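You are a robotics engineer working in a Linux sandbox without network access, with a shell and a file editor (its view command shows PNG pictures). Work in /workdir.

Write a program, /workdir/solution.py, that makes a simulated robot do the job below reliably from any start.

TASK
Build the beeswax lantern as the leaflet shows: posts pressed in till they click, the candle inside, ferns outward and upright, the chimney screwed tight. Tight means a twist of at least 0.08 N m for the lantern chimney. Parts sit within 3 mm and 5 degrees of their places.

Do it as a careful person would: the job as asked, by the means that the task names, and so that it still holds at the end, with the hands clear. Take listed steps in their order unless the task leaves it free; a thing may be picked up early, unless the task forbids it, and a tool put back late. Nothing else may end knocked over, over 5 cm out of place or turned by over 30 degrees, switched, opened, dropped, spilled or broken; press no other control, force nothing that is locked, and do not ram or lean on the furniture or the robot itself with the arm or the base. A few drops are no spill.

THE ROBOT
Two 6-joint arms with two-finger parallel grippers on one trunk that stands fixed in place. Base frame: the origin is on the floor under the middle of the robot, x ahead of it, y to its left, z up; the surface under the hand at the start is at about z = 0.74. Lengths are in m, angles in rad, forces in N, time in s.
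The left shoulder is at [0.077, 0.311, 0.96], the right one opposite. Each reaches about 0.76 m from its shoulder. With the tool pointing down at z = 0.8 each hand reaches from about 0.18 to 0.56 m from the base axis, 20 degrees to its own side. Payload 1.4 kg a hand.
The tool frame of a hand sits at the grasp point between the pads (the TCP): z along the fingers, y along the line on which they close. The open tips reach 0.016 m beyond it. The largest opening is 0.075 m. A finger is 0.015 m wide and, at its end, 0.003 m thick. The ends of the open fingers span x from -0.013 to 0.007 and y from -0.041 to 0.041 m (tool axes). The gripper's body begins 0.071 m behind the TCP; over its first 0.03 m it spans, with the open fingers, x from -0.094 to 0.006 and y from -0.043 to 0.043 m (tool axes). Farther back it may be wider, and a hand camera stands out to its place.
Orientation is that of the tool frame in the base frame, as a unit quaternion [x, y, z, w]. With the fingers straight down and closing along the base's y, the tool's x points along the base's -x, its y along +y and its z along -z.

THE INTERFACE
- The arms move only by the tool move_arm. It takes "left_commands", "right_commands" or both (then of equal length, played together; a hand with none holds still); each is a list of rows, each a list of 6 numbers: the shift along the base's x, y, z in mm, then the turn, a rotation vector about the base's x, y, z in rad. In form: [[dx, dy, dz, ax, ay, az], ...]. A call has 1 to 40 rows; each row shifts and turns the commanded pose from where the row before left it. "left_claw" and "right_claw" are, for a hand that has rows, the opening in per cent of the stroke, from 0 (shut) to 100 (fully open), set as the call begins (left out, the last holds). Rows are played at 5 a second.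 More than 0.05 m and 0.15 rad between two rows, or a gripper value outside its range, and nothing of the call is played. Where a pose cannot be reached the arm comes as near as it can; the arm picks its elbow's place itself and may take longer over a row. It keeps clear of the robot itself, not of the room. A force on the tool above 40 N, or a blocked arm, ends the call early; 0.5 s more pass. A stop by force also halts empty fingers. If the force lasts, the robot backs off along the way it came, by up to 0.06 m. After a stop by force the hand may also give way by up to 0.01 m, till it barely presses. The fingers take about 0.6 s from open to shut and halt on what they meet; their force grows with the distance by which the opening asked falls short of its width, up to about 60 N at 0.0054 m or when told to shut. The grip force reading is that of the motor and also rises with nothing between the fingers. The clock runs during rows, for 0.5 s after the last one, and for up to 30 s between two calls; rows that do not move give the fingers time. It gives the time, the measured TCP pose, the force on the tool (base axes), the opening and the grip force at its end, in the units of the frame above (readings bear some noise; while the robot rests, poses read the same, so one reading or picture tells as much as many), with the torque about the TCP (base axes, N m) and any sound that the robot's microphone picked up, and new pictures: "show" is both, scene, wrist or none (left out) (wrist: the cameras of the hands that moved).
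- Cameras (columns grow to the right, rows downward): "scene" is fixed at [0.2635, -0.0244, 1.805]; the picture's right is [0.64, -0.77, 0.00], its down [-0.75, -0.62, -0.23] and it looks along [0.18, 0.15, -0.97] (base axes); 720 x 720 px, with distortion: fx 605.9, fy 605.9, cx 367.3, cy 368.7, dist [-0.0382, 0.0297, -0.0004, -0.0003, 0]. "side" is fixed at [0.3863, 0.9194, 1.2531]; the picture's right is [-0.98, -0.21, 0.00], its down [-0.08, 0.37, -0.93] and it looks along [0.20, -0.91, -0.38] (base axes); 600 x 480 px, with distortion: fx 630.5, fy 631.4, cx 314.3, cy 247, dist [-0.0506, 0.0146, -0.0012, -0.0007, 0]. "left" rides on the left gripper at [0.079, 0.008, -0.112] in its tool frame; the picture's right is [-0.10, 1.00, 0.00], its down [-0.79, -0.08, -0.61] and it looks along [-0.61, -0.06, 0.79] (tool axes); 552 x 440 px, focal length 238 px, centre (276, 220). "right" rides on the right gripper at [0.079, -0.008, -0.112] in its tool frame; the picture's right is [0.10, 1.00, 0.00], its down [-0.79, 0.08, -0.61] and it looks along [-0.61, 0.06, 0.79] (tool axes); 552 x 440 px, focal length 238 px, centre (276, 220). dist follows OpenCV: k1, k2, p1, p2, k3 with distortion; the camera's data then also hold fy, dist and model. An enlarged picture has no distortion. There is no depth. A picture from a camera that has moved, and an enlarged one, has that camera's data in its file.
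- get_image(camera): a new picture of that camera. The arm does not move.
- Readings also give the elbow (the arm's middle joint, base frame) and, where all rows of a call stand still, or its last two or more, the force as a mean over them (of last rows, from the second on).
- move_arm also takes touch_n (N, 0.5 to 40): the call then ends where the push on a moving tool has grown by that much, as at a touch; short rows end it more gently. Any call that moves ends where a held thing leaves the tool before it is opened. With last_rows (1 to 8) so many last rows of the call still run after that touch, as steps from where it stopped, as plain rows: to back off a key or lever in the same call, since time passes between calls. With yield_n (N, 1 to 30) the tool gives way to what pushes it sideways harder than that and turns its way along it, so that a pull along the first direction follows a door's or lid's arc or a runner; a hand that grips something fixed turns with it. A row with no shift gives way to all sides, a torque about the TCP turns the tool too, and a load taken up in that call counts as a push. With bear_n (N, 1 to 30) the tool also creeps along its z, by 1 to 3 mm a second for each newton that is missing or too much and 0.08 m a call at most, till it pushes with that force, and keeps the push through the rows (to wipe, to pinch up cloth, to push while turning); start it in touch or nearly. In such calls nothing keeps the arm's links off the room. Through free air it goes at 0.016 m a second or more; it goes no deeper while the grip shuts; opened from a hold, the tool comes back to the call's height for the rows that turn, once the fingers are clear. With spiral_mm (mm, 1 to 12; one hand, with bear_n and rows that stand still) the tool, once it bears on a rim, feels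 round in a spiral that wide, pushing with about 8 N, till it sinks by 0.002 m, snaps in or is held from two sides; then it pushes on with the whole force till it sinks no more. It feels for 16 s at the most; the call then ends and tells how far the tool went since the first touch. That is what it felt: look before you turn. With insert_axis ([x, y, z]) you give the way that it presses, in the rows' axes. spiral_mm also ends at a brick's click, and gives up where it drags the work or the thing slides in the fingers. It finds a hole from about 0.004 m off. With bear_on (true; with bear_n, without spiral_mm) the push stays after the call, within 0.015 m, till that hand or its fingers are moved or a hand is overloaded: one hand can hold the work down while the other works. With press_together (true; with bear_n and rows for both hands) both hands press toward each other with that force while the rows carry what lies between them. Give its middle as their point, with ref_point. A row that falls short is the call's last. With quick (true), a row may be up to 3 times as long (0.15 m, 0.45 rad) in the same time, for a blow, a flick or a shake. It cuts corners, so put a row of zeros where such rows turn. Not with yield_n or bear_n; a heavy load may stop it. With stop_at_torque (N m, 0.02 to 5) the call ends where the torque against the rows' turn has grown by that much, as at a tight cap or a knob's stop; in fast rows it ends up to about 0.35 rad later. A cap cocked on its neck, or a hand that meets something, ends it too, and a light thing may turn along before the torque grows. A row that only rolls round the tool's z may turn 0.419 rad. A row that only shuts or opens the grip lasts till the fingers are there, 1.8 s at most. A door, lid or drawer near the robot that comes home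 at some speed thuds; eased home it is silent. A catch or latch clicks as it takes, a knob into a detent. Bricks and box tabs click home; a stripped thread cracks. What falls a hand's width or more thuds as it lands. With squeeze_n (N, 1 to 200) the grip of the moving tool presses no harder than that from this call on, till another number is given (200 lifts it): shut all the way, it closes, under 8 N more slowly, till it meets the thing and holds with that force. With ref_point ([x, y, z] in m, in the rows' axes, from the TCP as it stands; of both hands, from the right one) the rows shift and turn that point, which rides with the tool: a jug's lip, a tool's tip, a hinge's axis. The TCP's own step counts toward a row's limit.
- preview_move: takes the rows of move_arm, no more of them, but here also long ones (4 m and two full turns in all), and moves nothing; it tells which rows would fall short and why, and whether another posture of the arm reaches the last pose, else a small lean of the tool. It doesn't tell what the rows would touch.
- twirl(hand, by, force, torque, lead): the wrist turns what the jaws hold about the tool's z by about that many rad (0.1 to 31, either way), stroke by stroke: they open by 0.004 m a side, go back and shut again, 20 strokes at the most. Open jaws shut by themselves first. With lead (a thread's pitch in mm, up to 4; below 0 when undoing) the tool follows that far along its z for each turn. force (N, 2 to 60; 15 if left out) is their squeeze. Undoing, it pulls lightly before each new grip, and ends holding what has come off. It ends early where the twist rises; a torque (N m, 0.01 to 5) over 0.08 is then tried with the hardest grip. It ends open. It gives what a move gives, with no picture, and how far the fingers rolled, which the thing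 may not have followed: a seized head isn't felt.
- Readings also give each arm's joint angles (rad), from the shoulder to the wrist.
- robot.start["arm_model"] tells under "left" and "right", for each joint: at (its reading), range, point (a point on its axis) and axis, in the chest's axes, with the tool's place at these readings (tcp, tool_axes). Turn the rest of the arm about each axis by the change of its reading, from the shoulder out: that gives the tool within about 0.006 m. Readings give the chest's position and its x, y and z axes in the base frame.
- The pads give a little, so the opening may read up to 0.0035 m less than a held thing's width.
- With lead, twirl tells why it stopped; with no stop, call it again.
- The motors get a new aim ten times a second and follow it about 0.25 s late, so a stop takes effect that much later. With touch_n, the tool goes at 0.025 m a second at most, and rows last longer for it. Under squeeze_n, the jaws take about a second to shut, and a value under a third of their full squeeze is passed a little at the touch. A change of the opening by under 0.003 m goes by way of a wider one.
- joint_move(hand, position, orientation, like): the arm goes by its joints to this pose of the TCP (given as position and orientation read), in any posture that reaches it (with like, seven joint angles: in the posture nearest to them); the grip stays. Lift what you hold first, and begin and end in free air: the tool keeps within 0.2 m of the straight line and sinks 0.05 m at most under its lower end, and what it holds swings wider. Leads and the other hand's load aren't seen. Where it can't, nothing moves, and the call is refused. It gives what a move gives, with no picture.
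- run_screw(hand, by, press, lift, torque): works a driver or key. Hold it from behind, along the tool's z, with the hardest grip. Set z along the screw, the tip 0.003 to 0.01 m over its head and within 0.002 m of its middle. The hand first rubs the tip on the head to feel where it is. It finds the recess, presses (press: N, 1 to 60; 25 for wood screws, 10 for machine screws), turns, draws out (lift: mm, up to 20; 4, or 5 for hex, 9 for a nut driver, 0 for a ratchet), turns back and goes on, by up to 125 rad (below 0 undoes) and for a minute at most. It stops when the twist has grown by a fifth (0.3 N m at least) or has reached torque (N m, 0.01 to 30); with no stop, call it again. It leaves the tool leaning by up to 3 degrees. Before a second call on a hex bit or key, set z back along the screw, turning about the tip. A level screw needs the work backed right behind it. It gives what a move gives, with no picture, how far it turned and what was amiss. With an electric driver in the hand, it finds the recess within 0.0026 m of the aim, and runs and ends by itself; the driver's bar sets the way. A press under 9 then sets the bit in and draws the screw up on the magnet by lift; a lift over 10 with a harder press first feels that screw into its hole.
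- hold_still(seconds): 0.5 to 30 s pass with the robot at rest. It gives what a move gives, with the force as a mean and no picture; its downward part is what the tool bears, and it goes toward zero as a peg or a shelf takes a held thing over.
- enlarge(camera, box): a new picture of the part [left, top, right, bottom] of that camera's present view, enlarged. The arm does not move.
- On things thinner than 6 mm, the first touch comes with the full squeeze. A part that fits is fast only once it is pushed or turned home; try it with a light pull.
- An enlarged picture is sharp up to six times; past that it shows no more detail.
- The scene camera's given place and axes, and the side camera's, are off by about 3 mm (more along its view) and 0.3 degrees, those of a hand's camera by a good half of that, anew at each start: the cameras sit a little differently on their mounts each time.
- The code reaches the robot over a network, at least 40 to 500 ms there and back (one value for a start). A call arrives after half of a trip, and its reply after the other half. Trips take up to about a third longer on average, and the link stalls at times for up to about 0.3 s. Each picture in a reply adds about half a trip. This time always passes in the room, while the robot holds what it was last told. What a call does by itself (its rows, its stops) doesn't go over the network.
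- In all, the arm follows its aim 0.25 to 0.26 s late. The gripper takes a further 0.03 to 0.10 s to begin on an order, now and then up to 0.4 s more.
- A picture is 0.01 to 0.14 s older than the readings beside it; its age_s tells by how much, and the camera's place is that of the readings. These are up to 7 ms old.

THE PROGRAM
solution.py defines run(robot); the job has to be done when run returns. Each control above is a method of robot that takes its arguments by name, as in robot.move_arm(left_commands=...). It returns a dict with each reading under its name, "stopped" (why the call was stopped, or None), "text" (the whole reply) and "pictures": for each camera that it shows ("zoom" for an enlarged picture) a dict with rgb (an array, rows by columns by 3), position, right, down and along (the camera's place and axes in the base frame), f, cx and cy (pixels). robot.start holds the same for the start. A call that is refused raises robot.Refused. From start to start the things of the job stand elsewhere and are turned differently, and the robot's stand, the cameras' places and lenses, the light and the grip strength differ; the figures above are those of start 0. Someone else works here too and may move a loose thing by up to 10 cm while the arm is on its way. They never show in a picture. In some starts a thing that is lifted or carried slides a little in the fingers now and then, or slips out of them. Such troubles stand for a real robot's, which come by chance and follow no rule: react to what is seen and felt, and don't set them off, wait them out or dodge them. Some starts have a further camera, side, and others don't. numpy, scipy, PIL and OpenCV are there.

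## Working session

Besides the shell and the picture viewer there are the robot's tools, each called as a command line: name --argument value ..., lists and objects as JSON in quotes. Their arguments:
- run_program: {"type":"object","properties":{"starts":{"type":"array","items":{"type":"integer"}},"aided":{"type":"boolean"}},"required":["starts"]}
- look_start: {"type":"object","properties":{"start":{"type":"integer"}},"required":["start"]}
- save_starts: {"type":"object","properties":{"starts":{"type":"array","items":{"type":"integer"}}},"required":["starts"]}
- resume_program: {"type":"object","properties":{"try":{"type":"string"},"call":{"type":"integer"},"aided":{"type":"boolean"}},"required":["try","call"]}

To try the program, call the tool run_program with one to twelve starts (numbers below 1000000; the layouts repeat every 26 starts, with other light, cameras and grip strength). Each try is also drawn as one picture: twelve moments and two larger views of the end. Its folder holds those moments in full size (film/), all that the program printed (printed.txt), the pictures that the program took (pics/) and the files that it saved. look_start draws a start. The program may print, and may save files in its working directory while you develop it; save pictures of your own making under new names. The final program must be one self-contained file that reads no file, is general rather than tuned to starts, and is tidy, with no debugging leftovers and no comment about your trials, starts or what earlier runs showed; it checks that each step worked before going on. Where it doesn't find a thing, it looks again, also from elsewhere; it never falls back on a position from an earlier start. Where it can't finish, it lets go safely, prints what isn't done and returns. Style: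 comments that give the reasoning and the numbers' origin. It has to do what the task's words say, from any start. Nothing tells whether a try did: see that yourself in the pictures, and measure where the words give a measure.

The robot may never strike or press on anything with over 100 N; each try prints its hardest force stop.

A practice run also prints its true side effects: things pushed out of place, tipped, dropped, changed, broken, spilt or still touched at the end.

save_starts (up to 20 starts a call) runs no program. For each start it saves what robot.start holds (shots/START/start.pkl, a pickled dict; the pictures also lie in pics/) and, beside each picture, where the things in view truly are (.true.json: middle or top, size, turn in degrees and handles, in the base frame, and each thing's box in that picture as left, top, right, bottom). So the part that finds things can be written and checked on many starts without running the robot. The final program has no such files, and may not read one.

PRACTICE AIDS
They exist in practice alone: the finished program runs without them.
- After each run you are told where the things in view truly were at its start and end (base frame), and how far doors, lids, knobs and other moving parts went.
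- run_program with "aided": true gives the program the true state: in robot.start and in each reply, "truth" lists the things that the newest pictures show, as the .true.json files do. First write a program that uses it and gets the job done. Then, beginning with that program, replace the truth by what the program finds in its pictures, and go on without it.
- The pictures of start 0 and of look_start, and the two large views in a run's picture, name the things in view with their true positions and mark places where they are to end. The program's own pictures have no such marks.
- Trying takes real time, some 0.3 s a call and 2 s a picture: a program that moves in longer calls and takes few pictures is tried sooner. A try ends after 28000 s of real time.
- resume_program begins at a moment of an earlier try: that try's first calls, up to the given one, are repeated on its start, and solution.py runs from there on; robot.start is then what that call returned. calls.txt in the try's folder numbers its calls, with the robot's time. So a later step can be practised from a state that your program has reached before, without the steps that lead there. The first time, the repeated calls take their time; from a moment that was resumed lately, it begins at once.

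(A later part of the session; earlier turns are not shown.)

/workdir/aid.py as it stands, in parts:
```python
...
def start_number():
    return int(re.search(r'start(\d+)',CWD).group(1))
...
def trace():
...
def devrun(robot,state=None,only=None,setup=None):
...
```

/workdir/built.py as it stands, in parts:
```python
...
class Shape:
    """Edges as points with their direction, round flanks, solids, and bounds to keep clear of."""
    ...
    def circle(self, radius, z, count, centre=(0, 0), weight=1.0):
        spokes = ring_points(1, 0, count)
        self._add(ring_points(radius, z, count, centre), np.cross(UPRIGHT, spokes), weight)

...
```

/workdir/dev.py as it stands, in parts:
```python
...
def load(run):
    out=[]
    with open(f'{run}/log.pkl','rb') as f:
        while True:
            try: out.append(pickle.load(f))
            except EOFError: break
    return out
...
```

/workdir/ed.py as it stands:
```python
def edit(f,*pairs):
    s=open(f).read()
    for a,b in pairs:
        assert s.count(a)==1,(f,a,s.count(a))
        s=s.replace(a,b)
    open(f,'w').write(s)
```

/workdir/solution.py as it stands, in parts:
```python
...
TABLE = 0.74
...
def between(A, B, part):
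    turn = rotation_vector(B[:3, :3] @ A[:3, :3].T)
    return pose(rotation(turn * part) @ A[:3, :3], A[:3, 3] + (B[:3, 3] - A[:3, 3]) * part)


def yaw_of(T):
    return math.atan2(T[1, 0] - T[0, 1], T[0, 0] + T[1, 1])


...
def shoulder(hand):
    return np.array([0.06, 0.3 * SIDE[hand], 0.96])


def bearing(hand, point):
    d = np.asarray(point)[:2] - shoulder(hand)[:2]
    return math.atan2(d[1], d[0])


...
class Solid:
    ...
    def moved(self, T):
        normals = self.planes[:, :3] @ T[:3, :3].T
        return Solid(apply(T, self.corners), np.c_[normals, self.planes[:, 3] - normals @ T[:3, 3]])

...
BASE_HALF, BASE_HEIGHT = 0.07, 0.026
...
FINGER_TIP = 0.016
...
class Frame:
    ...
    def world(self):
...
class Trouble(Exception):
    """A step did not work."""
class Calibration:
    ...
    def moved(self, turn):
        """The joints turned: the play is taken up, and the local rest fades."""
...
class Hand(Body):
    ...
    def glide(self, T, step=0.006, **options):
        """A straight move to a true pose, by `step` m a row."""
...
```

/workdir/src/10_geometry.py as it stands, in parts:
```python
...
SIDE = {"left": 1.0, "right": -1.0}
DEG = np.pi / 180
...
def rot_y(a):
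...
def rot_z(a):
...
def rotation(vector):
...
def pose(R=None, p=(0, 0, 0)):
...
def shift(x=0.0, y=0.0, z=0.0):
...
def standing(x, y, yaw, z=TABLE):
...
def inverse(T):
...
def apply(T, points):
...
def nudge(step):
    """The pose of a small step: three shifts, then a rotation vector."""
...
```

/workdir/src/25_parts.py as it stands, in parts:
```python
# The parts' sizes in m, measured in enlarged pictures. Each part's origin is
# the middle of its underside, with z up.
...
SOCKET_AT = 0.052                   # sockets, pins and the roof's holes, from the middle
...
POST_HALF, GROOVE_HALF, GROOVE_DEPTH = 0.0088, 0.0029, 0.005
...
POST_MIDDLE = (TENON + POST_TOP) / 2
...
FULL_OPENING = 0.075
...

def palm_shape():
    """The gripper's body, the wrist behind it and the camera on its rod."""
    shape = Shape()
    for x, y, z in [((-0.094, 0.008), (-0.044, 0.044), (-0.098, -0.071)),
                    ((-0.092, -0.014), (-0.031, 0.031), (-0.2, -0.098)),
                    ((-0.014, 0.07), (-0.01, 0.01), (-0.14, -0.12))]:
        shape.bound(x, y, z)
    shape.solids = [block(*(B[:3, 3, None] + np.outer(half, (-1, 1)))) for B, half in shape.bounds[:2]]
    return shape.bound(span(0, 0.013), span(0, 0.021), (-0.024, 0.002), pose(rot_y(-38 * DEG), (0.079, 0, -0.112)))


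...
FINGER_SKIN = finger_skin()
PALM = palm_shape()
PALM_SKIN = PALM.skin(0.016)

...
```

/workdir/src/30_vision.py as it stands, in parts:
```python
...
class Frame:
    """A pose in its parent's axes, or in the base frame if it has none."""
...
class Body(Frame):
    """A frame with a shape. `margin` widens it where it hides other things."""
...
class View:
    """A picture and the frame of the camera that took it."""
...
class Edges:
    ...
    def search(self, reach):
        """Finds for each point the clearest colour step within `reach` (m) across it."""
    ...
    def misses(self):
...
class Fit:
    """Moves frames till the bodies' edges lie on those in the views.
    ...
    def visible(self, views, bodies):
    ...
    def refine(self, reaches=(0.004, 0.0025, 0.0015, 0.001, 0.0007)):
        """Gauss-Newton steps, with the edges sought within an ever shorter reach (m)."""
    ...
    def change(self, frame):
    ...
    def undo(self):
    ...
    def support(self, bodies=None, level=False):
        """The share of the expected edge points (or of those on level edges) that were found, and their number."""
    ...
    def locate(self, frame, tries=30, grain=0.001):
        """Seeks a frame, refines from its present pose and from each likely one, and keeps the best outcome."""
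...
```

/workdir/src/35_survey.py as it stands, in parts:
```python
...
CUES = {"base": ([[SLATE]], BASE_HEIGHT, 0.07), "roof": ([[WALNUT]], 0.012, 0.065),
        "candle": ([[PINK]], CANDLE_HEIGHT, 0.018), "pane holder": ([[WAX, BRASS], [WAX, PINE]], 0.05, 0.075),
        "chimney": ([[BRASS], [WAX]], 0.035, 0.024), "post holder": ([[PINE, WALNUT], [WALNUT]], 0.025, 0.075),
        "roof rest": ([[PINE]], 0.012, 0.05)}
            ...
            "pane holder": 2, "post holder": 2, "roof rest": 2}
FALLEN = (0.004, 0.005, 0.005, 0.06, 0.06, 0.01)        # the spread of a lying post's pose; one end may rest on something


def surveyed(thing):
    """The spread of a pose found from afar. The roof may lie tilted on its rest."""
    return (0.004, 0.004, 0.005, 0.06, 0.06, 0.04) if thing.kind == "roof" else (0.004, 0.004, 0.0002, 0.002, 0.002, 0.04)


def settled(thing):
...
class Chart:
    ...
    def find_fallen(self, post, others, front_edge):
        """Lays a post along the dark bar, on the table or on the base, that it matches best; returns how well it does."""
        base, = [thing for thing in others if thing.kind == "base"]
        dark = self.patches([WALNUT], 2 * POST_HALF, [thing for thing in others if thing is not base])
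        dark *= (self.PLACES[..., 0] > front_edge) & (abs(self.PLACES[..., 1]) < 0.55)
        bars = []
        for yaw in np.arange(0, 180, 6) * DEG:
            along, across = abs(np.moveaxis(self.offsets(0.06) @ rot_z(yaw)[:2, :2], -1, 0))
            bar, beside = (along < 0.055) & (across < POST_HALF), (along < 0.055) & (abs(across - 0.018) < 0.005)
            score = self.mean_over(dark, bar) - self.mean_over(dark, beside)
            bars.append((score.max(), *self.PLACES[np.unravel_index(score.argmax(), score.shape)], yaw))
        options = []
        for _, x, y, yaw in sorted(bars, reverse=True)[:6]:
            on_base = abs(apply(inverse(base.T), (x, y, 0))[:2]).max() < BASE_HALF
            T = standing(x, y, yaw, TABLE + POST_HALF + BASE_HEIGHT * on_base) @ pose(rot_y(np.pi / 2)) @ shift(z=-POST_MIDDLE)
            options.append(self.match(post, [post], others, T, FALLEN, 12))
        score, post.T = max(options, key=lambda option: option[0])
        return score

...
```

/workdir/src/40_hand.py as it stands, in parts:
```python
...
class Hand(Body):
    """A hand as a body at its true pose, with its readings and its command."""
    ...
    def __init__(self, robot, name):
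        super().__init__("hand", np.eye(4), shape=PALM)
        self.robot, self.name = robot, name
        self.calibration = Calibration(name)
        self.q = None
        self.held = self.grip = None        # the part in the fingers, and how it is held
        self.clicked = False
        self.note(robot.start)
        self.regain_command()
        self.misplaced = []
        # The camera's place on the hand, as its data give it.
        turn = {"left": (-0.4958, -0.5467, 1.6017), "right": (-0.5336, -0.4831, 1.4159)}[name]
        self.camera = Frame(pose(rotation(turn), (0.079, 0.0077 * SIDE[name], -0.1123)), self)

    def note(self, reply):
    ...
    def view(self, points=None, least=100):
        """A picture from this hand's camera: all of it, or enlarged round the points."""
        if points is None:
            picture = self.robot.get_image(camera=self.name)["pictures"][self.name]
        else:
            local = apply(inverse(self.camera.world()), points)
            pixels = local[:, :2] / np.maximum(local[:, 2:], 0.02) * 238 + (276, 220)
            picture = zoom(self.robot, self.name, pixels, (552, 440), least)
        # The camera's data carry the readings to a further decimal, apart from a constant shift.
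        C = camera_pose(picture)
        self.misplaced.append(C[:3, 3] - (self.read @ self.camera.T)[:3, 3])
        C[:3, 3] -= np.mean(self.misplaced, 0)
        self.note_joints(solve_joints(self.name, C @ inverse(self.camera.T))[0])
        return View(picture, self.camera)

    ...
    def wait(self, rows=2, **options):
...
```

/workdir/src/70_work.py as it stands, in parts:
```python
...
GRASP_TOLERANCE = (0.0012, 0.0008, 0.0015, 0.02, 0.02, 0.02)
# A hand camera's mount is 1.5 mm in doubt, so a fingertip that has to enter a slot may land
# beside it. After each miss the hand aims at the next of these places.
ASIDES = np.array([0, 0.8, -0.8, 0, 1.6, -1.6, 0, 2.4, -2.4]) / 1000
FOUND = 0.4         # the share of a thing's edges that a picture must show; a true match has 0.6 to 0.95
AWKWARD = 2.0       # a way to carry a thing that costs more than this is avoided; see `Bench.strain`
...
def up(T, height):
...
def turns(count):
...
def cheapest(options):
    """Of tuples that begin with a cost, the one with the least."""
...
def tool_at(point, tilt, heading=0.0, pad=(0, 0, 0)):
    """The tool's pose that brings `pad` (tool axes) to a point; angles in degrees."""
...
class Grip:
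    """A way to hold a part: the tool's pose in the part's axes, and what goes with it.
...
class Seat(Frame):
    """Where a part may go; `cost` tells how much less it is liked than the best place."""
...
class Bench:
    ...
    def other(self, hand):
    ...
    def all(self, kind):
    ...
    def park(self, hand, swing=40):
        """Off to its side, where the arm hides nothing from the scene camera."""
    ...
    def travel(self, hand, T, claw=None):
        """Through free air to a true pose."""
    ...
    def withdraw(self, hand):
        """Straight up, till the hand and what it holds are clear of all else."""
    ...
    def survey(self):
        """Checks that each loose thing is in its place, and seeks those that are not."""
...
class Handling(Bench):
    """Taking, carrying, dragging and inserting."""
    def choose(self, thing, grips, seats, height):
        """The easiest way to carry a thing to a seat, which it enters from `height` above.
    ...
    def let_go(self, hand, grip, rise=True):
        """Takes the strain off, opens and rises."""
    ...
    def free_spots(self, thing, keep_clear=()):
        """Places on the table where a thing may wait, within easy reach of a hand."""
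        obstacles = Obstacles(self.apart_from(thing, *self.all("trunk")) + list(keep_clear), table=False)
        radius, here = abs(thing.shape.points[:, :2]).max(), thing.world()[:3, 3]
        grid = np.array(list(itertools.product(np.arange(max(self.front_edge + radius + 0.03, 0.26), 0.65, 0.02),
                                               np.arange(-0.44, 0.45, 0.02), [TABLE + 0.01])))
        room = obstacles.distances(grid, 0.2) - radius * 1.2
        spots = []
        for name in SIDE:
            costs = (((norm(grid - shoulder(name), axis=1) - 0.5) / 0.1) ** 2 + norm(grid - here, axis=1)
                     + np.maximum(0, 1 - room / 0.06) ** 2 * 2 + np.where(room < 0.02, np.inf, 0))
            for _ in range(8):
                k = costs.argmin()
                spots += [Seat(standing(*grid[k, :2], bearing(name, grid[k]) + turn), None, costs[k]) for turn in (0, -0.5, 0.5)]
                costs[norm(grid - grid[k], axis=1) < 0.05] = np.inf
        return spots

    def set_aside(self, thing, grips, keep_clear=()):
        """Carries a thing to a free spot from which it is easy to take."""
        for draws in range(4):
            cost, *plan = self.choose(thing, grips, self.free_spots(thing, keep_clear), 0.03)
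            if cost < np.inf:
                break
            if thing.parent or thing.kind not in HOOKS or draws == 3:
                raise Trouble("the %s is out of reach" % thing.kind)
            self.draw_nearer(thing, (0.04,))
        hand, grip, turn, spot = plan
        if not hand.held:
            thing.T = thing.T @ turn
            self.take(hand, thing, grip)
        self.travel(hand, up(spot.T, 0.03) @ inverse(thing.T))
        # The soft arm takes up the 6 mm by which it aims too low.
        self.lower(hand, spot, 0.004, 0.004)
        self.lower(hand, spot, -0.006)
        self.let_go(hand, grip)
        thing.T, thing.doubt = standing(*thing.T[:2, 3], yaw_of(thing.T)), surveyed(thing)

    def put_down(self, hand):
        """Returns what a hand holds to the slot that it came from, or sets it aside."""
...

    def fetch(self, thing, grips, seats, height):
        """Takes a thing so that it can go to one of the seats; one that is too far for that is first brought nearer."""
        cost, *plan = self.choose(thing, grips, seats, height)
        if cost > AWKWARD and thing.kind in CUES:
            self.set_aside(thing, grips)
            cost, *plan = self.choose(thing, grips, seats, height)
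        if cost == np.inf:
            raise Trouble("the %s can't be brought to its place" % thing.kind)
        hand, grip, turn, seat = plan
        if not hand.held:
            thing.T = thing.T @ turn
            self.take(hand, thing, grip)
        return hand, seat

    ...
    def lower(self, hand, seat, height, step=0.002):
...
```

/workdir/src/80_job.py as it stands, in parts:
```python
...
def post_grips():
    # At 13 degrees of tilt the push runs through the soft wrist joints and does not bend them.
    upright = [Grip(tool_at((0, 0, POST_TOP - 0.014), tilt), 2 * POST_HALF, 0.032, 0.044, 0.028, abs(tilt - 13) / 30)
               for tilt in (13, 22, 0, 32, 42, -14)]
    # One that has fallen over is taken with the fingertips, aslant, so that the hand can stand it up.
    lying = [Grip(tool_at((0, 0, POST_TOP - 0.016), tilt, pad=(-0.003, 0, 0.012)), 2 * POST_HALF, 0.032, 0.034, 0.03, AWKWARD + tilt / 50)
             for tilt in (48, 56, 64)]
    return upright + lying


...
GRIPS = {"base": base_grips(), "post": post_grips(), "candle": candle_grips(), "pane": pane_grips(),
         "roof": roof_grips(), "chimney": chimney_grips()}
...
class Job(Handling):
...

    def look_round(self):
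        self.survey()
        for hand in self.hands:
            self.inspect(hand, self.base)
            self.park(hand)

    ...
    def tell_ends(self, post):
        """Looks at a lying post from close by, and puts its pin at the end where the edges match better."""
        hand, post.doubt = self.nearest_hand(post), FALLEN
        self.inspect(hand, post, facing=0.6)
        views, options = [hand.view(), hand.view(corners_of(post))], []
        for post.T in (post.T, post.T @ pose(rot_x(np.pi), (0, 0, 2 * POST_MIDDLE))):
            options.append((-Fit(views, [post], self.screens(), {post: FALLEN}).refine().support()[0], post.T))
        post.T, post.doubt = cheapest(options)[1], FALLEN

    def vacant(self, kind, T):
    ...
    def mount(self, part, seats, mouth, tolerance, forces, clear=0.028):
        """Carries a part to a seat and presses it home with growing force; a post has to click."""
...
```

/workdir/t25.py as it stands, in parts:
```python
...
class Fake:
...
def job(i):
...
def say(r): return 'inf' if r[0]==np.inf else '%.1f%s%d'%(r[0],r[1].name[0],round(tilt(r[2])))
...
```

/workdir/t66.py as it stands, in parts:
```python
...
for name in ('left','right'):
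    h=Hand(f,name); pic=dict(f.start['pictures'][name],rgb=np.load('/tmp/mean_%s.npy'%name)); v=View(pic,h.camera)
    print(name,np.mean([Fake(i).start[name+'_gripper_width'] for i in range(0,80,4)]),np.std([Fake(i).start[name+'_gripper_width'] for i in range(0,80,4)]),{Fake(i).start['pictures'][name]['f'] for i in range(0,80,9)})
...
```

View /workdir/v/f.jpg

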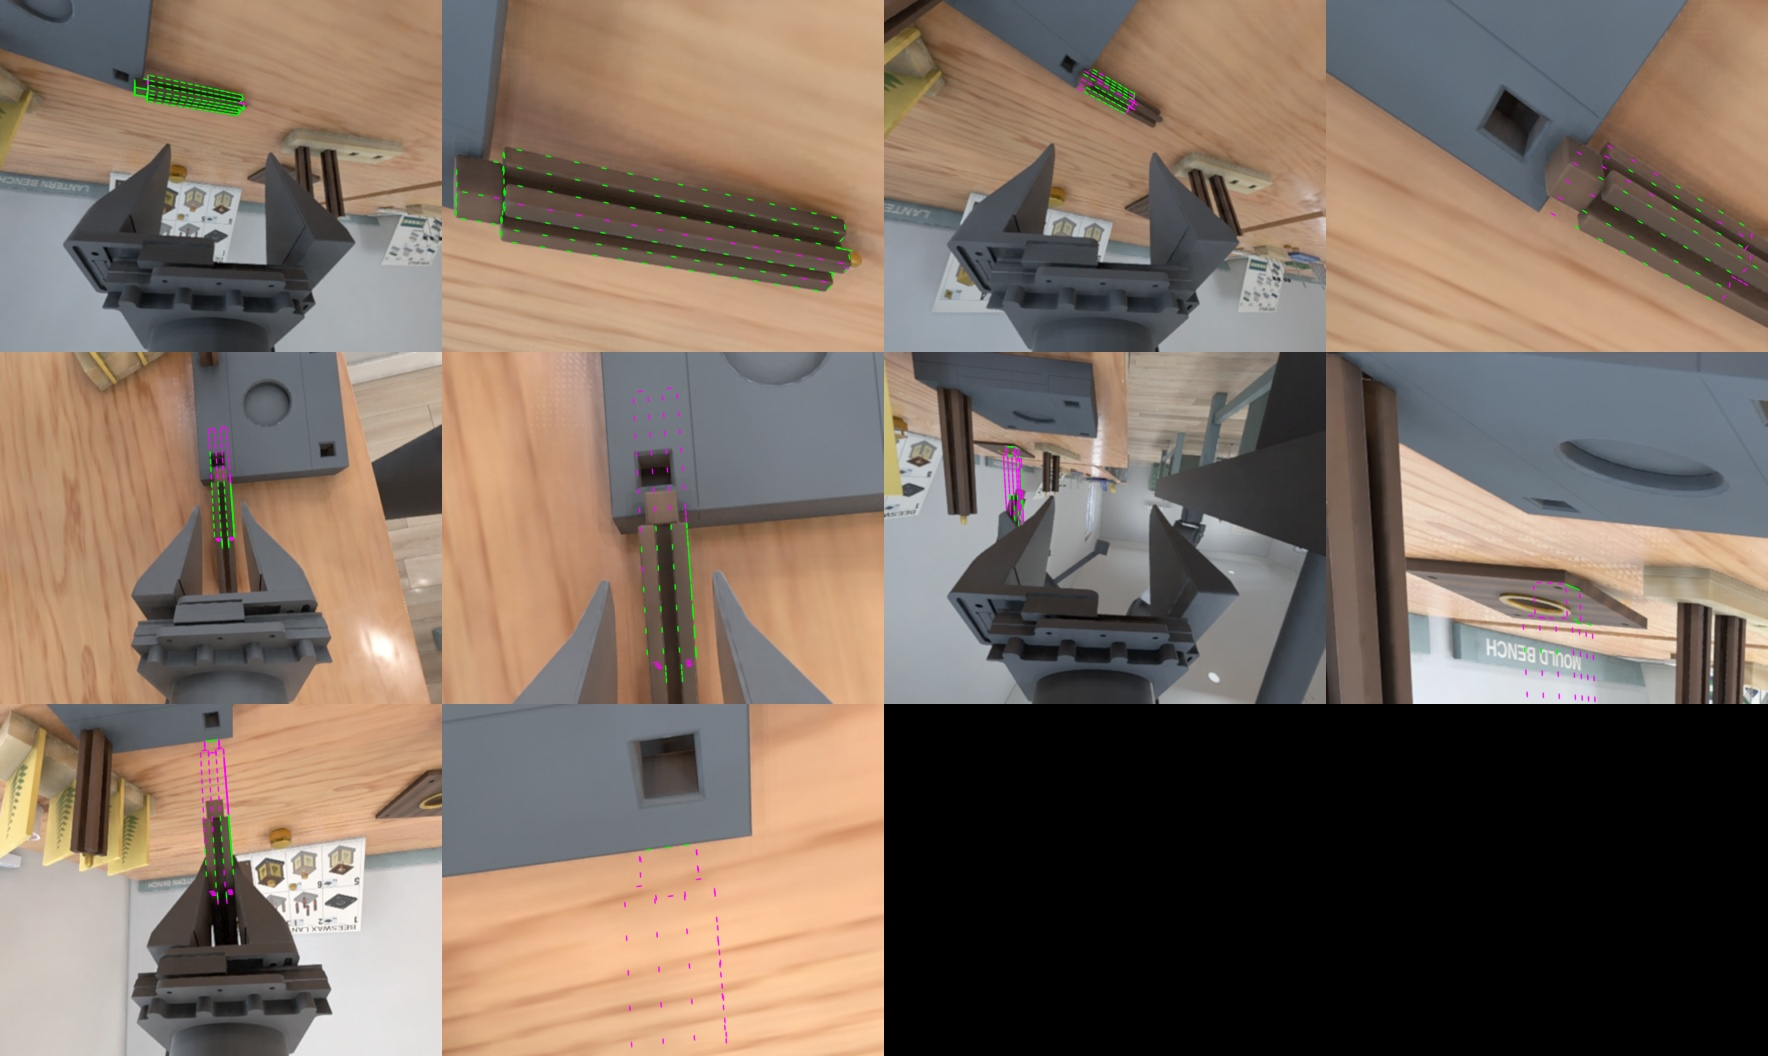

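```bash
cd /workdir; cat > /tmp/e.py <<'E'
from ed import edit
edit('src/25_parts.py',
("""def palm_shape():""",'''def open_fingers_shape():
    """The open fingers' outline as a hand's camera sees it: inner edge, tip and outer edge, in mm from the pad's middle."""
    shape = Shape()
    lines = [[(-44, 1.0, -30), (-24, 0.3, -4), (-9, 0.45, 16)], [(5.3, 1.2, 16), (5.3, 2.8, 16)],
             [(3.3, 5.7, 12), (5, 9.2, -12), (7.5, 21.8, -50)]]
    for side, line in itertools.product((1, -1), lines):
        points = (np.divide(line, 1000) + (0, FULL_OPENING / 2, 0)) * (1, side, 1)
        for a, b in zip(points, points[1:]):
            shape.line(a, b, 0.001)
    return shape


def palm_shape():'''),
("""PALM = palm_shape()
""","""OPEN_FINGERS = open_fingers_shape()
PALM = palm_shape()
"""))
edit('src/40_hand.py',
("""        self.camera = Frame(pose(rotation(turn), (0.079, 0.0077 * SIDE[name], -0.1123)), self)
""",'''        self.mount = pose(rotation(turn), (0.079, 0.0077 * SIDE[name], -0.1123))
        self.camera = Frame(self.mount, self)

    def find_camera(self):
        """The camera truly sits a few mm off its given place; the open fingers in its picture show where."""
        self.wait(1, claw=FULL_OPENING)
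        views = [self.view(), self.view(apply(self.T, OPEN_FINGERS.points))]
        spread = (0.002, 0.002, 0.003, 0.003, 0.003, 0.003)
        fit = Fit(views, [Body("hand", np.eye(4), self, OPEN_FINGERS)], [], {self.camera: spread}).locate(self.camera)
        if fit.support()[0] < 0.6:
            fit.undo()
'''),
("(self.read @ self.camera.T)[:3, 3])","(self.read @ self.mount)[:3, 3])"),
("C @ inverse(self.camera.T))[0])","C @ inverse(self.mount))[0])"))
edit('src/80_job.py',
("""    def look_round(self):
        self.survey()
""","""    def look_round(self):
        for hand in self.hands:
            hand.find_camera()
        self.survey()
"""))
E
PYTHONPATH=. python3 /tmp/e.py; cat > t67.py <<'E'
from t25 import *
import glob,json
spread = (0.002, 0.002, 0.003, 0.003, 0.003, 0.003)
def go(h,pic):
    h.camera.T=h.mount
    fit=Fit([View(pic,h.camera)],[Body('hand',np.eye(4),h,OPEN_FINGERS)],[],{h.camera:spread}).locate(h.camera)
    tip=apply(h.mount@inverse(h.camera.T),np.array([0,0,.016]))-(0,0,.016)
    return fit.support()[0],fit.change(h.camera)*1000,tip*1000
R=[]
for i in range(0,80,1):
    f=Fake(i)
    for name in ('left','right'):
        s,c,t=go(Hand(f,name),f.start['pictures'][name]); R.append([s,*c,*t])
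R=np.array(R); print(np.sort(R[:,0])[:8].round(2),R.mean(0).round(2),R.std(0).round(2))
for r in (490,508,494,509,515,514):
  for name in ('left','right'):
    h=Hand(f,name); out=[]
    for p in sorted(glob.glob('runs/046_start%d/pics/*_%s.png'%(r,name)))[:3]:
        s,c,t=go(h,dict(f.start['pictures'][name],rgb=cv2.imread(p)[...,::-1])); out.append('%.2f %s'%(s,t.round(1)))
    print(r,name,*out)
E
time python3 t67.py
```

```text
[0.68 0.69 0.69 0.7  0.7  0.71 0.71 0.72] [ 0.86 -0.06 -0.44  1.91  3.09  0.03 -0.01  0.44  0.06 -2.03] [0.07 1.05 1.   1.96 0.77 0.83 1.46 1.48 1.15 1.65]
490 left 0.93 [ 2.9 -0.5 -5.4] 0.95 [ 2.9 -0.5 -5.5] 0.16 [-0.4  0.3  0.9]
490 right 0.95 [ 1.8 -2.6 -6.1] 0.88 [ 1.8 -2.6 -5.8] 0.91 [ 1.8 -2.6 -6.1]
508 left 0.89 [ 2.5 -0.1 -2.4] 0.92 [ 2.4 -0.1 -2.8] 0.51 [-1.5  4.9  4.5]
508 right 0.87 [-1.3 -0.8 -3.5] 0.91 [-1.4 -0.8 -3.7] 0.83 [-1.3 -0.7 -3.6]
494 left 0.89 [ 0.7 -1.2 -3.9] 0.88 [ 0.6 -1.3 -3.8] 0.13 [ 6.4 -5.6 -0.9]
494 right 0.74 [-0.4  0.4 -3.1] 0.74 [-0.3  0.3 -3.4] 0.85 [-0.5  0.4 -3.1]
509 left 0.84 [-0.7  0.7 -0.1] 0.91 [-0.7  0.6  0.1] 0.52 [-5.8 -5.   8. ]
509 right 0.93 [ 1.1 -1.1 -3.3] 0.89 [ 1.1 -1.2 -3.3] 0.87 [ 1.1 -1.2 -3.3]
515 left 0.86 [-0.4 -0.3  0.5] 0.92 [-0.4 -0.3  0.2] 0.54 [-1.4  6.3  2. ]
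515 right 0.92 [ 1.7 -1.  -2.2] 0.90 [ 1.8 -1.  -2.4] 0.94 [ 1.7 -1.  -2.3]
514 left 0.89 [-1.4 -0.5 -1.2] 0.93 [-1.2 -0.4 -1.9] 0.74 [-18.   -2.6  25.5]
514 right 0.87 [ 2.  -1.  -2.1] 0.91 [ 2.2 -1.  -2.7] 0.91 [ 2.  -1.  -2.4]
real	0m17.254s
user	0m16.641s
sys	0m0.668s
```

```bash
cd /workdir; cat > t68.py <<'E'
from t25 import *
spread = (0.002, 0.002, 0.003, 0.003, 0.003, 0.003)
f=Fake(0); ims=[]
for name in ('left','right'):
    h=Hand(f,name); pic=dict(f.start['pictures'][name],rgb=np.load('/tmp/mean_%s.npy'%name)); v=View(pic,h.camera)
    fit=Fit([v],[Body('hand',np.eye(4),h,OPEN_FINGERS)],[],{h.camera:spread})
    e=fit.visible([v],fit.bodies)[0]; e.search(0.002); print(e.misses()[::4].round(1))
    S=6; im=cv2.resize(pic['rgb'][170:300,150:400,::-1].astype(np.uint8),None,fx=S,fy=S,interpolation=cv2.INTER_CUBIC)
    for p in e.pixels: cv2.circle(im,tuple(map(int,(p-(150,170))*S)),1,(0,0,255),-1)
    fit.locate(h.camera); print(fit.change(h.camera)*1000,fit.support())
    for p in fit.sets[0].pixels: cv2.circle(im,tuple(map(int,(p-(150,170))*S)),1,(0,255,0),-1)
    ims.append(im)
cv2.imwrite('v/a.jpg',ims[1])
E
python3 t68.py
```

```text
[ 0.6  0.7  0.1 -0.2 -0.  -0.7  0.  -0.2 -0.1 -0.3 -0.2 -0.   0.  -0.2 -0.3  0.4  0.5  0.6  0.7  0.7  0.7  0.1 -0.1 -0.3 -0.3 -0.6 -0.8 -0.7 -0.8 -0.8 -0.5 -0.5 -0.4
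 -0.3 -0.2 -0.8 -0.2 -0.5 -0.5 -0.5 -0.5 -0.4 -0.3 -0.4 -0.5 -0.5  1.5  1.4  1.1  1.2  1.3  1.4  2.   2.   1.8  2.   2.   1.8  1.6  1.5  1.8  1.6]
[ 0.4067  0.5872  0.1214 -0.232  -0.8289 -1.3541] (np.float64(0.8830645161290323), np.float64(248.0))
[ 0.3  0.4  0.4  0.1  0.1  0.1  0.2  0.4  0.3 -0.3 -0.5 -0.6  0.3 -0.3  0.4 -1.6 -1.6 -1.5 -1.3 -1.1 -1.1 -1.1  0.   0.2  0.2  0.4  0.1  0.   0.   0.1  0.1  0.3 -0.3
 -0.4 -0.3 -0.1 -0.  -0.1 -0.  -0.1  0.1  0.4  0.3  0.1  0.2  0.1 -0.9 -1.1 -1.1 -1.3 -1.3 -1.  -0.4 -0.2  0.2  0.3  0.4 -0.   0.5 -0.3 -0.2 -0.3]
[-0.0181 -0.0354  0.2026  0.8869 -0.2105 -0.2574] (np.float64(0.8096422106027603), np.float64(248.0))
```

View /workdir/v/a.jpg

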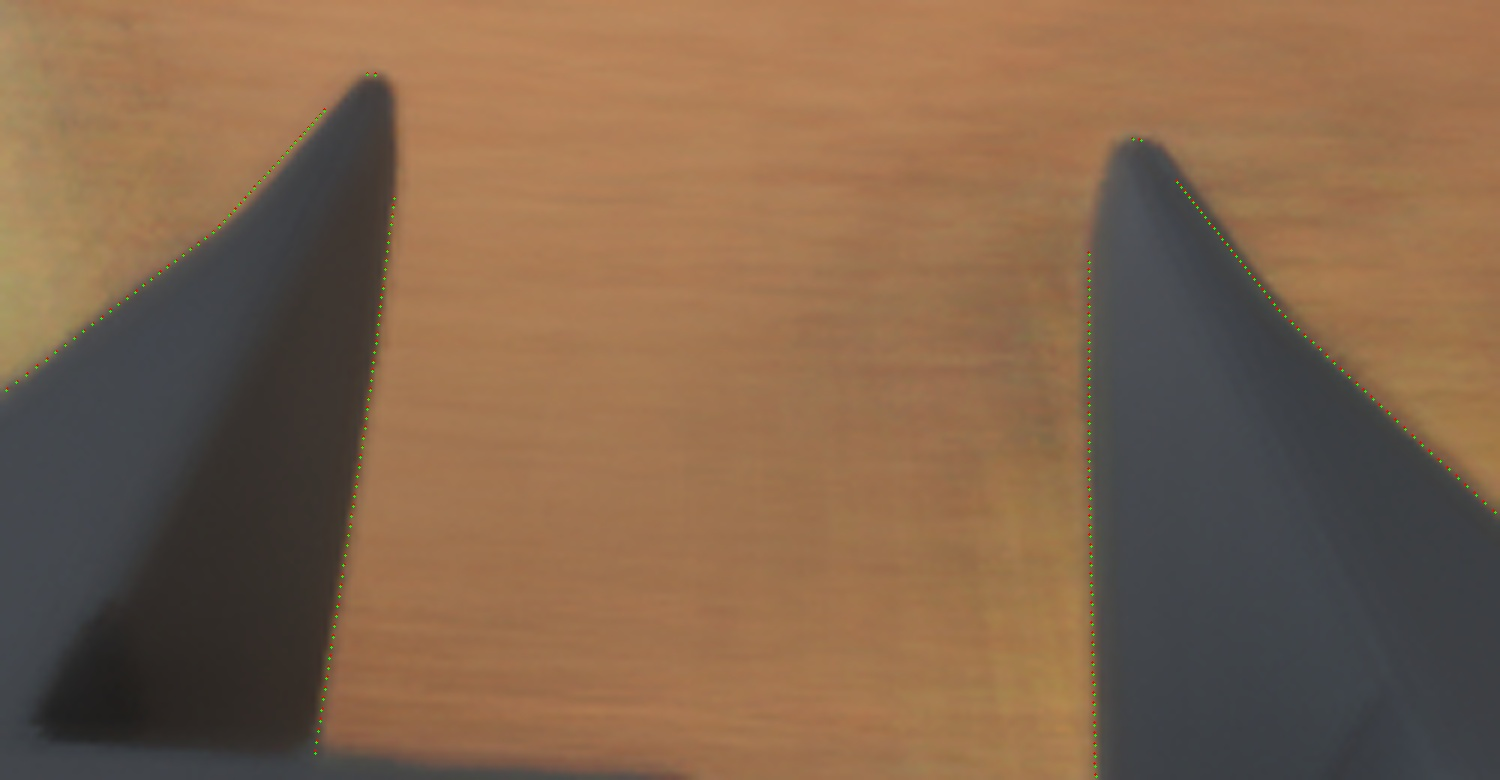

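```bash
cd /workdir; cat > t69.py <<'E'
from t25 import *
from scipy.optimize import least_squares
spread = (0.002, 0.002, 0.003, 0.003, 0.003, 0.003)
V=np.array([(-44, 1.0, -30), (-24, 0.3, -4), (-9, 0.45, 16),(5.3, 1.2, 16), (5.3, 2.8, 16),(3.3, 5.7, 12), (5, 9.2, -10),(5, 9.6, -14), (7.5, 21.8, -50)],float)
SEG=[(0,1,32),(1,2,24),(3,4,3),(5,6,22),(7,8,36)]
def shape(V):
    s=Shape()
    for side in (1,-1):
        P=(V/1000+(0,.0375,0))*(1,side,1)
        for a,b,n in SEG: s.line(P[a],P[b],norm(P[a]-P[b])/n)
    return s
data=[]
for i in range(0,80):
    f=Fake(i)
    for name in ('left','right'):
        h=Hand(f,name); data.append((h,View(f.start['pictures'][name],h.camera)))
V0=V.copy()
for it in range(5):
    S=shape(V); obs=[]; R=[]
    for h,v in data:
        T=h.camera.T; h.camera.T=h.mount
        fit=Fit([v],[Body('hand',np.eye(4),h,S)],[],{h.camera:spread})
        if it==0: fit.locate(h.camera,8)
        else: h.camera.T=T; fit.refine()
        e=fit.sets[0]; tip=apply(h.mount@inverse(h.camera.T),np.array([0,0,.016]))-(0,0,.016)
        R.append([fit.support()[0],*fit.change(h.camera)*1000,*tip*1000]); e.search(0.0015)
        if len(e.points)==len(S.points): obs.append((h,fit.change(h.camera),e.found,e.normals,e.strength))
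    R=np.array(R); print(len(obs),np.sort(R[:,0])[:4].round(2),R.mean(0).round(2),R.std(0).round(2))
    mean=R[:,1:7].mean(0)/1000
    C=np.array([inverse(h.mount@nudge(c-mean)) for h,c,*_ in obs]); F,N,W=(np.array([o[k] for o in obs]) for k in (2,3,4))
    def res(x):
        U=V0.copy(); U[:,:2]+=x.reshape(-1,2); P=shape(U).points
        L=np.einsum('nij,pj->npi',C[:,:3,:3],P)+C[:,None,:3,3]; px=L[...,:2]/L[...,2:]*238+(276,220)
        return np.concatenate([(((F-px)*N).sum(-1)*W).ravel(),(x.reshape(-1,2)*[(3,.1)]*1*np.array([[1,1]]*3+[[.03,30]]*2+[[.03,1]]*4)).ravel()])
    x=least_squares(res,(V-V0)[:,:2].ravel(),loss='soft_l1',f_scale=0.5,diff_step=None).x; V=V0.copy(); V[:,:2]+=x.reshape(-1,2)
print(V.round(2).tolist()); print(R[::2].mean(0).round(2),R[1::2].mean(0).round(2))
E
time python3 t69.py
```

```text
160 [0.63 0.65 0.65 0.65] [ 0.8  -0.06 -0.47  1.92  1.02  0.04  0.    0.69  0.06 -1.89] [0.06 1.05 1.   1.96 0.55 0.82 1.49 1.47 1.14 1.65]
160 [0.74 0.75 0.76 0.77] [ 0.93 -0.06 -0.13  0.11 -1.12  0.01 -0.11  0.12  0.07 -0.07] [0.07 1.05 0.99 1.97 0.94 0.89 1.39 1.49 1.15 1.66]
160 [0.75 0.75 0.76 0.77] [ 0.93 -0.07 -0.03  0.04 -0.02  0.04 -0.12  0.02  0.08 -0.05] [0.07 1.05 0.99 1.97 0.94 0.85 1.37 1.49 1.16 1.66]
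160 [0.75 0.75 0.76 0.76] [ 0.93 -0.07 -0.02  0.03  0.03  0.04 -0.11  0.01  0.08 -0.04] [0.07 1.05 1.   1.97 0.94 0.83 1.34 1.49 1.15 1.66]
160 [0.75 0.75 0.77 0.77] [ 0.93 -0.07 -0.02  0.03  0.04  0.04 -0.11  0.01  0.08 -0.04] [0.07 1.05 1.   1.97 0.93 0.82 1.33 1.49 1.15 1.65]
[[-46.12, 2.09, -30.0], [-21.73, 0.2, -4.0], [-5.48, 0.17, 16.0], [5.47, 1.2, 16.0], [5.41, 2.8, 16.0], [6.34, 3.04, 12.0], [6.17, 7.09, -10.0], [6.41, 8.09, -14.0], [7.14, 22.29, -50.0]]
[ 0.91  0.01  0.04  0.11  0.04  0.16  0.18  0.1  -0.03 -0.07] [ 0.95 -0.15 -0.07 -0.05  0.04 -0.08 -0.41 -0.07  0.18 -0.01]
real	0m30.547s
user	0m31.194s
sys	0m2.918s
```

```bash
cd /workdir; cat > /tmp/e.py <<'E'
from ed import edit
edit('src/25_parts.py',
("""    lines = [[(-44, 1.0, -30), (-24, 0.3, -4), (-9, 0.45, 16)], [(5.3, 1.2, 16), (5.3, 2.8, 16)],
             [(3.3, 5.7, 12), (5, 9.2, -12), (7.5, 21.8, -50)]]
""","""    lines = [[(-46.1, 2.1, -30), (-21.7, 0.2, -4), (-5.5, 0.2, 16)], [(5.45, 1.2, 16), (5.45, 2.8, 16)],
             [(6.3, 3.05, 12), (6.25, 7.4, -12), (7.15, 22.3, -50)]]
"""))
edit('src/40_hand.py',("(0.002, 0.002, 0.003, 0.003, 0.003, 0.003)","(0.0015, 0.0015, 0.0025, 0.003, 0.003, 0.003)"))
E
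PYTHONPATH=. python3 /tmp/e.py; sed -i 's/(0.002, 0.002, 0.003, 0.003/(0.0015, 0.0015, 0.0025, 0.003/; s/\[:3\]:/[:2]:/' t67.py; python3 t67.py | head -5; cat e35.py; grep -n -A4 -E "^def (yaw_of|standing|tool_axes|between|lean_of)" src/10_geometry.py | cut -d- -f2-; grep -n "^JOINT" src/10_geometry.py
cat > t70.py <<'E'
from t25 import *
j=job(20); j.base.T=standing(.381,-.072,-97*DEG); post=j.all('post')[0]; post.parent=None
j.things=[t for t in j.things if t.kind in('trunk','base') or t is post]
seats=[Seat(pose(rot_z(np.pi/2))@shift(SOCKET_AT,SOCKET_AT,.014)@t,j.base) for t in turns(4)]
LYING=shift(z=POST_HALF)@pose(rot_y(np.pi/2))@shift(z=-POST_MIDDLE)
t0=time.time()
for r in (.22,.28,.34,.4,.46,.52,.58):
    out=[]
    for yaw in range(0,360,30):
        post.T=standing(.077+r,.311,yaw*DEG)@LYING; out.append('%7s'%say(j.choose(post,GRIPS['post'],seats,.04)))
    print(r,*out)
print(time.time()-t0)
E
python3 t70.py
```

```text
[0.74 0.76 0.77 0.77 0.77 0.77 0.77 0.78] [ 0.93 -0.07 -0.01 -0.02 -0.13  0.05 -0.11  0.01  0.08  0.02] [0.07 1.01 0.98 1.96 1.   0.96 1.33 1.49 1.14 1.65]
490 left 0.99 [ 2.6 -0.5 -3.4] 0.99 [ 2.6 -0.5 -3.6]
490 right 0.99 [ 1.4 -2.6 -4. ] 0.96 [ 1.4 -2.6 -3.8]
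508 left 0.97 [ 2.  -0.  -0.4] 0.99 [ 2.  -0.1 -0.8]
508 right 0.97 [-1.9 -0.7 -1.4] 0.97 [-1.9 -0.7 -1.6]
import sys; sys.path.insert(0,'/workdir')
from aid import *
OPT['draw']=False
S=start_number()
KIND,HOW,ONLY={33:('post','mid',(0,2,3)),34:('post','lift',(0,2,3)),38:('post','over',(0,2,3)),40:('post','down',(0,2,3)),
 41:('pane','lift',(0,1,8)),49:('candle','mid',(0,2,7)),35:('post','mid',(0,2,3)),29:('pane','down',(0,1,8))}[S]
N=[0]
ins=Job.insert
def drop(hand):
    print('INDUCED DROP',(hand.held.world()[:3,3]*1000).round(),flush=True)
    hand.wait(4,claw=hand.span+0.012); hand.wait(5,claw=0.0)
def insert(s,hand,seat,mouth,tol,clear):
    if hand.held.kind==KIND and seat is not hand.held.slot:
        N[0]+=1
        if HOW=='down' and N[0]<=2: raise Trouble('induced')
        if N[0]==1:
            goal=up(seat.world(),mouth+clear)@inverse(hand.held.T)
            if HOW=='mid': s.travel(hand,between(hand.T,goal,0.45))
            if HOW=='over': s.travel(hand,goal)
            drop(hand)
        if KIND=='pane':
            print('RECOVERED',file=sys.__stdout__); s.steps=None; raise KeyError
    return ins(s,hand,seat,mouth,tol,clear)
Handling.insert=insert
trace()
def run(robot):
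    J=[]
    try: devrun(robot,only=ONLY,setup=J.append)
    except KeyError: J[0].clear_hands()
55:def standing(x, y, yaw, z=TABLE):
    return pose(rot_z(yaw), (x, y, z))


def inverse(T):
-
81:def between(A, B, part):
    turn = rotation_vector(B[:3, :3] @ A[:3, :3].T)
    return pose(rotation(turn * part) @ A[:3, :3], A[:3, 3] + (B[:3, 3] - A[:3, 3]) * part)


86:def yaw_of(T):
    return math.atan2(T[1, 0] - T[0, 1], T[0, 0] + T[1, 1])


90:def lean_of(T):
    return math.acos(min(1.0, max(-1.0, T[2, 2])))


def wrap(angle, period=2 * np.pi):
-
102:def tool_axes(heading, tilt):
    """Fingers tilted from straight down toward `heading`; they close level."""
    return rot_z(heading) @ rot_y(-tilt) @ POINT_DOWN


16:JOINT_LOW = np.array([-2.583, -1.536, 0.035, -1.536, 0.035, -2.059])
17:JOINT_HIGH = np.array([3.019, 2.059, 3.054, 1.536, 3.107, 2.059])
0.22  3.3l56  3.2l56  3.0l48  3.0l48  3.1l48     inf     inf     inf     inf  3.0l48  3.0l48  3.2l56
0.28  3.6l64  3.4l64  3.2l56  3.0l48  3.1l48     inf     inf     inf  3.1l48  3.1l48  3.2l56  3.4l64
0.34     inf     inf  3.4l64  3.1l48  3.1l48     inf     inf     inf  3.1l48  3.1l48  3.3l64     inf
0.4     inf     inf     inf  3.1l48  3.1l48     inf     inf     inf  3.2l48  3.1l48     inf     inf
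0.46     inf     inf     inf  3.5l64  3.2l48     inf     inf     inf  3.2l48  3.4l64     inf     inf
0.52     inf     inf     inf     inf  3.2l48     inf     inf     inf  3.2l48     inf     inf     inf
0.58     inf     inf     inf     inf  3.4l48     inf     inf     inf  3.3l48     inf     inf     inf
5.789397716522217
```

```bash
cd /workdir; cat > /tmp/e.py <<'E'
from ed import edit
edit('src/35_survey.py',
("""one end may rest on something
""","""one end may rest on something
LYING = shift(z=POST_HALF) @ pose(rot_y(np.pi / 2)) @ shift(z=-POST_MIDDLE)     # such a post, from the place under its middle
"""),
('''tilted on its rest."""
''','''tilted on its rest."""
    if thing.kind == "post":
        return FALLEN
'''),
("standing(x, y, yaw, TABLE + POST_HALF + BASE_HEIGHT * on_base) @ pose(rot_y(np.pi / 2)) @ shift(z=-POST_MIDDLE)","standing(x, y, yaw, TABLE + BASE_HEIGHT * on_base) @ LYING"))
edit('src/70_work.py',
("""        radius, here = abs(thing.shape.points[:, :2]).max(), thing.world()[:3, 3]
""","""        # A post is laid across the arm's way, from where the wrist can stand it up.
        lies = ([pose(rot_z(turn * DEG)) @ LYING for turn in (-115, 115)] if thing.kind == "post"
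                else [pose(rot_z(turn)) for turn in (0, -0.5, 0.5)])
        radius, here = abs(apply(lies[0], thing.shape.points)[:, :2]).max(), thing.world()[:3, 3]
"""),
("bearing(name, grid[k]) + turn), None, costs[k]) for turn in (0, -0.5, 0.5)]","bearing(name, grid[k])) @ lie, None, costs[k]) for lie in lies]"),
("standing(*thing.T[:2, 3], yaw_of(thing.T)), surveyed(thing)","pose(spot.T[:3, :3], (*thing.T[:2, 3], spot.T[2, 3])), surveyed(thing)"),
("one that is too far for that is first brought nearer.","one that lies badly for that is first moved."),
("if cost > AWKWARD and thing.kind in CUES:","if cost > AWKWARD and thing.kind in CUES or cost == np.inf and thing.parent is None:"),
("""    def fetch(self,""",'''    def abandon(self, hand):
        """Lowers what a hand holds, however it lies in the fingers, till it touches a free spot, and opens."""
        spot = min(self.free_spots(hand.held), key=lambda spot: spot.cost + 10 * norm(spot.T[:3, 3] - shoulder(hand.name))).T[:3, 3]
        T = tool_at(spot, 20, bearing(hand.name, spot) / DEG, (0, 0, FINGER_TIP))
        self.park(self.other(hand))
        self.travel(hand, up(T, 0.16))
        hand.glide(T, touch_n=8)
        self.let_go(hand, hand.grip)

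    def fetch(self,'''),
("""# A hand camera's mount is 1.5 mm in doubt, so a fingertip that has to enter a slot may land
# beside it. After each miss the hand aims at the next of these places.
""","""# A fingertip that has to enter a slot may land beside it; after each miss the hand aims at the next of these places.
"""))
edit('src/80_job.py',
("""    return upright + lying
""","""    # Where it points the wrong way for that, it is taken by its middle and turned.
    middle = [Grip(tool_at((0, 0, POST_MIDDLE), 90 + tilt) @ pose(rot_z(roll)) @ shift(0.003, 0, -0.012), 2 * POST_HALF, 0.032, 0.034, 0.03,
                   2 * AWKWARD + abs(tilt) / 50) for tilt in (0, 20, -20, 40, -40) for roll in (0, np.pi)]
    return upright + lying + middle
"""),
("""        post.T, post.doubt = cheapest(options)[1], FALLEN
""","""        # Its long edges alone make a fair match even far along its length.
        if -cheapest(options)[0] < 0.66:
            raise Trouble("the ends of the post are not clear")
        post.T, post.doubt, post.slot, post.seat = cheapest(options)[1], FALLEN, None, None
"""),
("""        for hand in self.hands:
            with contextlib.suppress(Trouble):
                self.withdraw(hand)
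                if hand.held:
                    self.put_down(hand)
        for hand in self.hands:
            with contextlib.suppress(Trouble):
                self.park(hand)
                if hand.held:
                    self.lower(hand, Seat(standing(*hand.held.world()[:2, 3], yaw_of(hand.held.world())), None), 0, 0.006)
                    self.let_go(hand, hand.grip)
""","""        for hand, way in itertools.product(self.hands, (self.put_down, self.abandon)):
            with contextlib.suppress(Trouble):
                self.withdraw(hand)
                if hand.held:
                    way(hand)
        for hand in self.hands:
            with contextlib.suppress(Trouble):
                self.park(hand)
"""))
E
PYTHONPATH=. python3 /tmp/e.py
cat > t70.py <<'E'
from t25 import *
j=job(20); j.base.T=standing(.381,-.072,-97*DEG); post=j.all('post')[0]; post.parent=None
j.things=[t for t in j.things if t.kind in('trunk','base') or t is post]
seats=[Seat(pose(rot_z(np.pi/2))@shift(SOCKET_AT,SOCKET_AT,.014)@t,j.base) for t in turns(4)]
t0=time.time()
for r in (.22,.34,.46,.52,.58):
    out=[]
    for yaw in range(0,200,30):
        post.T=standing(.077+r,.311,yaw*DEG)@LYING; a=j.choose(post,GRIPS['post'],seats,.04); s=say(a)
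        if len(a)==1:
            a=j.choose(post,GRIPS['post'],j.free_spots(post),.03); s='>'+say(a)
            if len(a)>1: post.T=a[4].T; s+='>'+say(j.choose(post,GRIPS['post'],seats,.04))
        out.append('%16s'%s)
    print(r,*out)
print(time.time()-t0)
E
python3 t70.py
cat > e47.py <<'E'
import sys; sys.path.insert(0,'/workdir')
from aid import *
OPT['draw']=False
S=start_number()
HOW={33:0.45,20:0.8,38:0.85,40:'quit',35:0.6,29:0.7,41:0.5,49:0.75}[S]
N=[0]
ins=Job.insert
def insert(s,hand,seat,mouth,tol,clear):
    N[0]+=1
    if HOW=='quit': raise Trouble('induced')
    if N[0]==1:
        goal=up(seat.world(),mouth+clear)@inverse(hand.held.T)
        s.travel(hand,between(hand.T,goal,HOW))
        print('INDUCED DROP',(hand.held.world()[:3,3]*1000).round(),flush=True)
        hand.wait(4,claw=0.07); hand.glide(up(hand.T,0.06)); hand.wait(5,claw=0.0)
    return ins(s,hand,seat,mouth,tol,clear)
Handling.insert=insert
trace()
def run(robot): devrun(robot,only=(0,2,3))
E
cp e47.py solution.py
```

```text
0.22           3.3l56           3.2l56           3.0l48           3.0l48           3.1l48   >4.2l90>3.1l48   >4.2l90>3.1l48
0.34           4.5l70           4.4l70           3.4l64           3.1l48           3.1l48           6.0l50           6.0l50
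0.46   >4.9l90>3.1l48   >4.8l90>3.1l48   >4.6l90>3.1l48           3.5l64           3.2l48           6.0l50           6.0l50
0.52  >5.2l110>3.5r64  >5.2l110>3.5r64  >5.4l110>3.3l56             >inf           3.2l48           6.0l50           6.0l50
0.58  >5.7l130>3.5r64  >5.7l130>3.5r64             >inf             >inf           3.4l48           6.0l50           6.0l50
12.774012565612793
```

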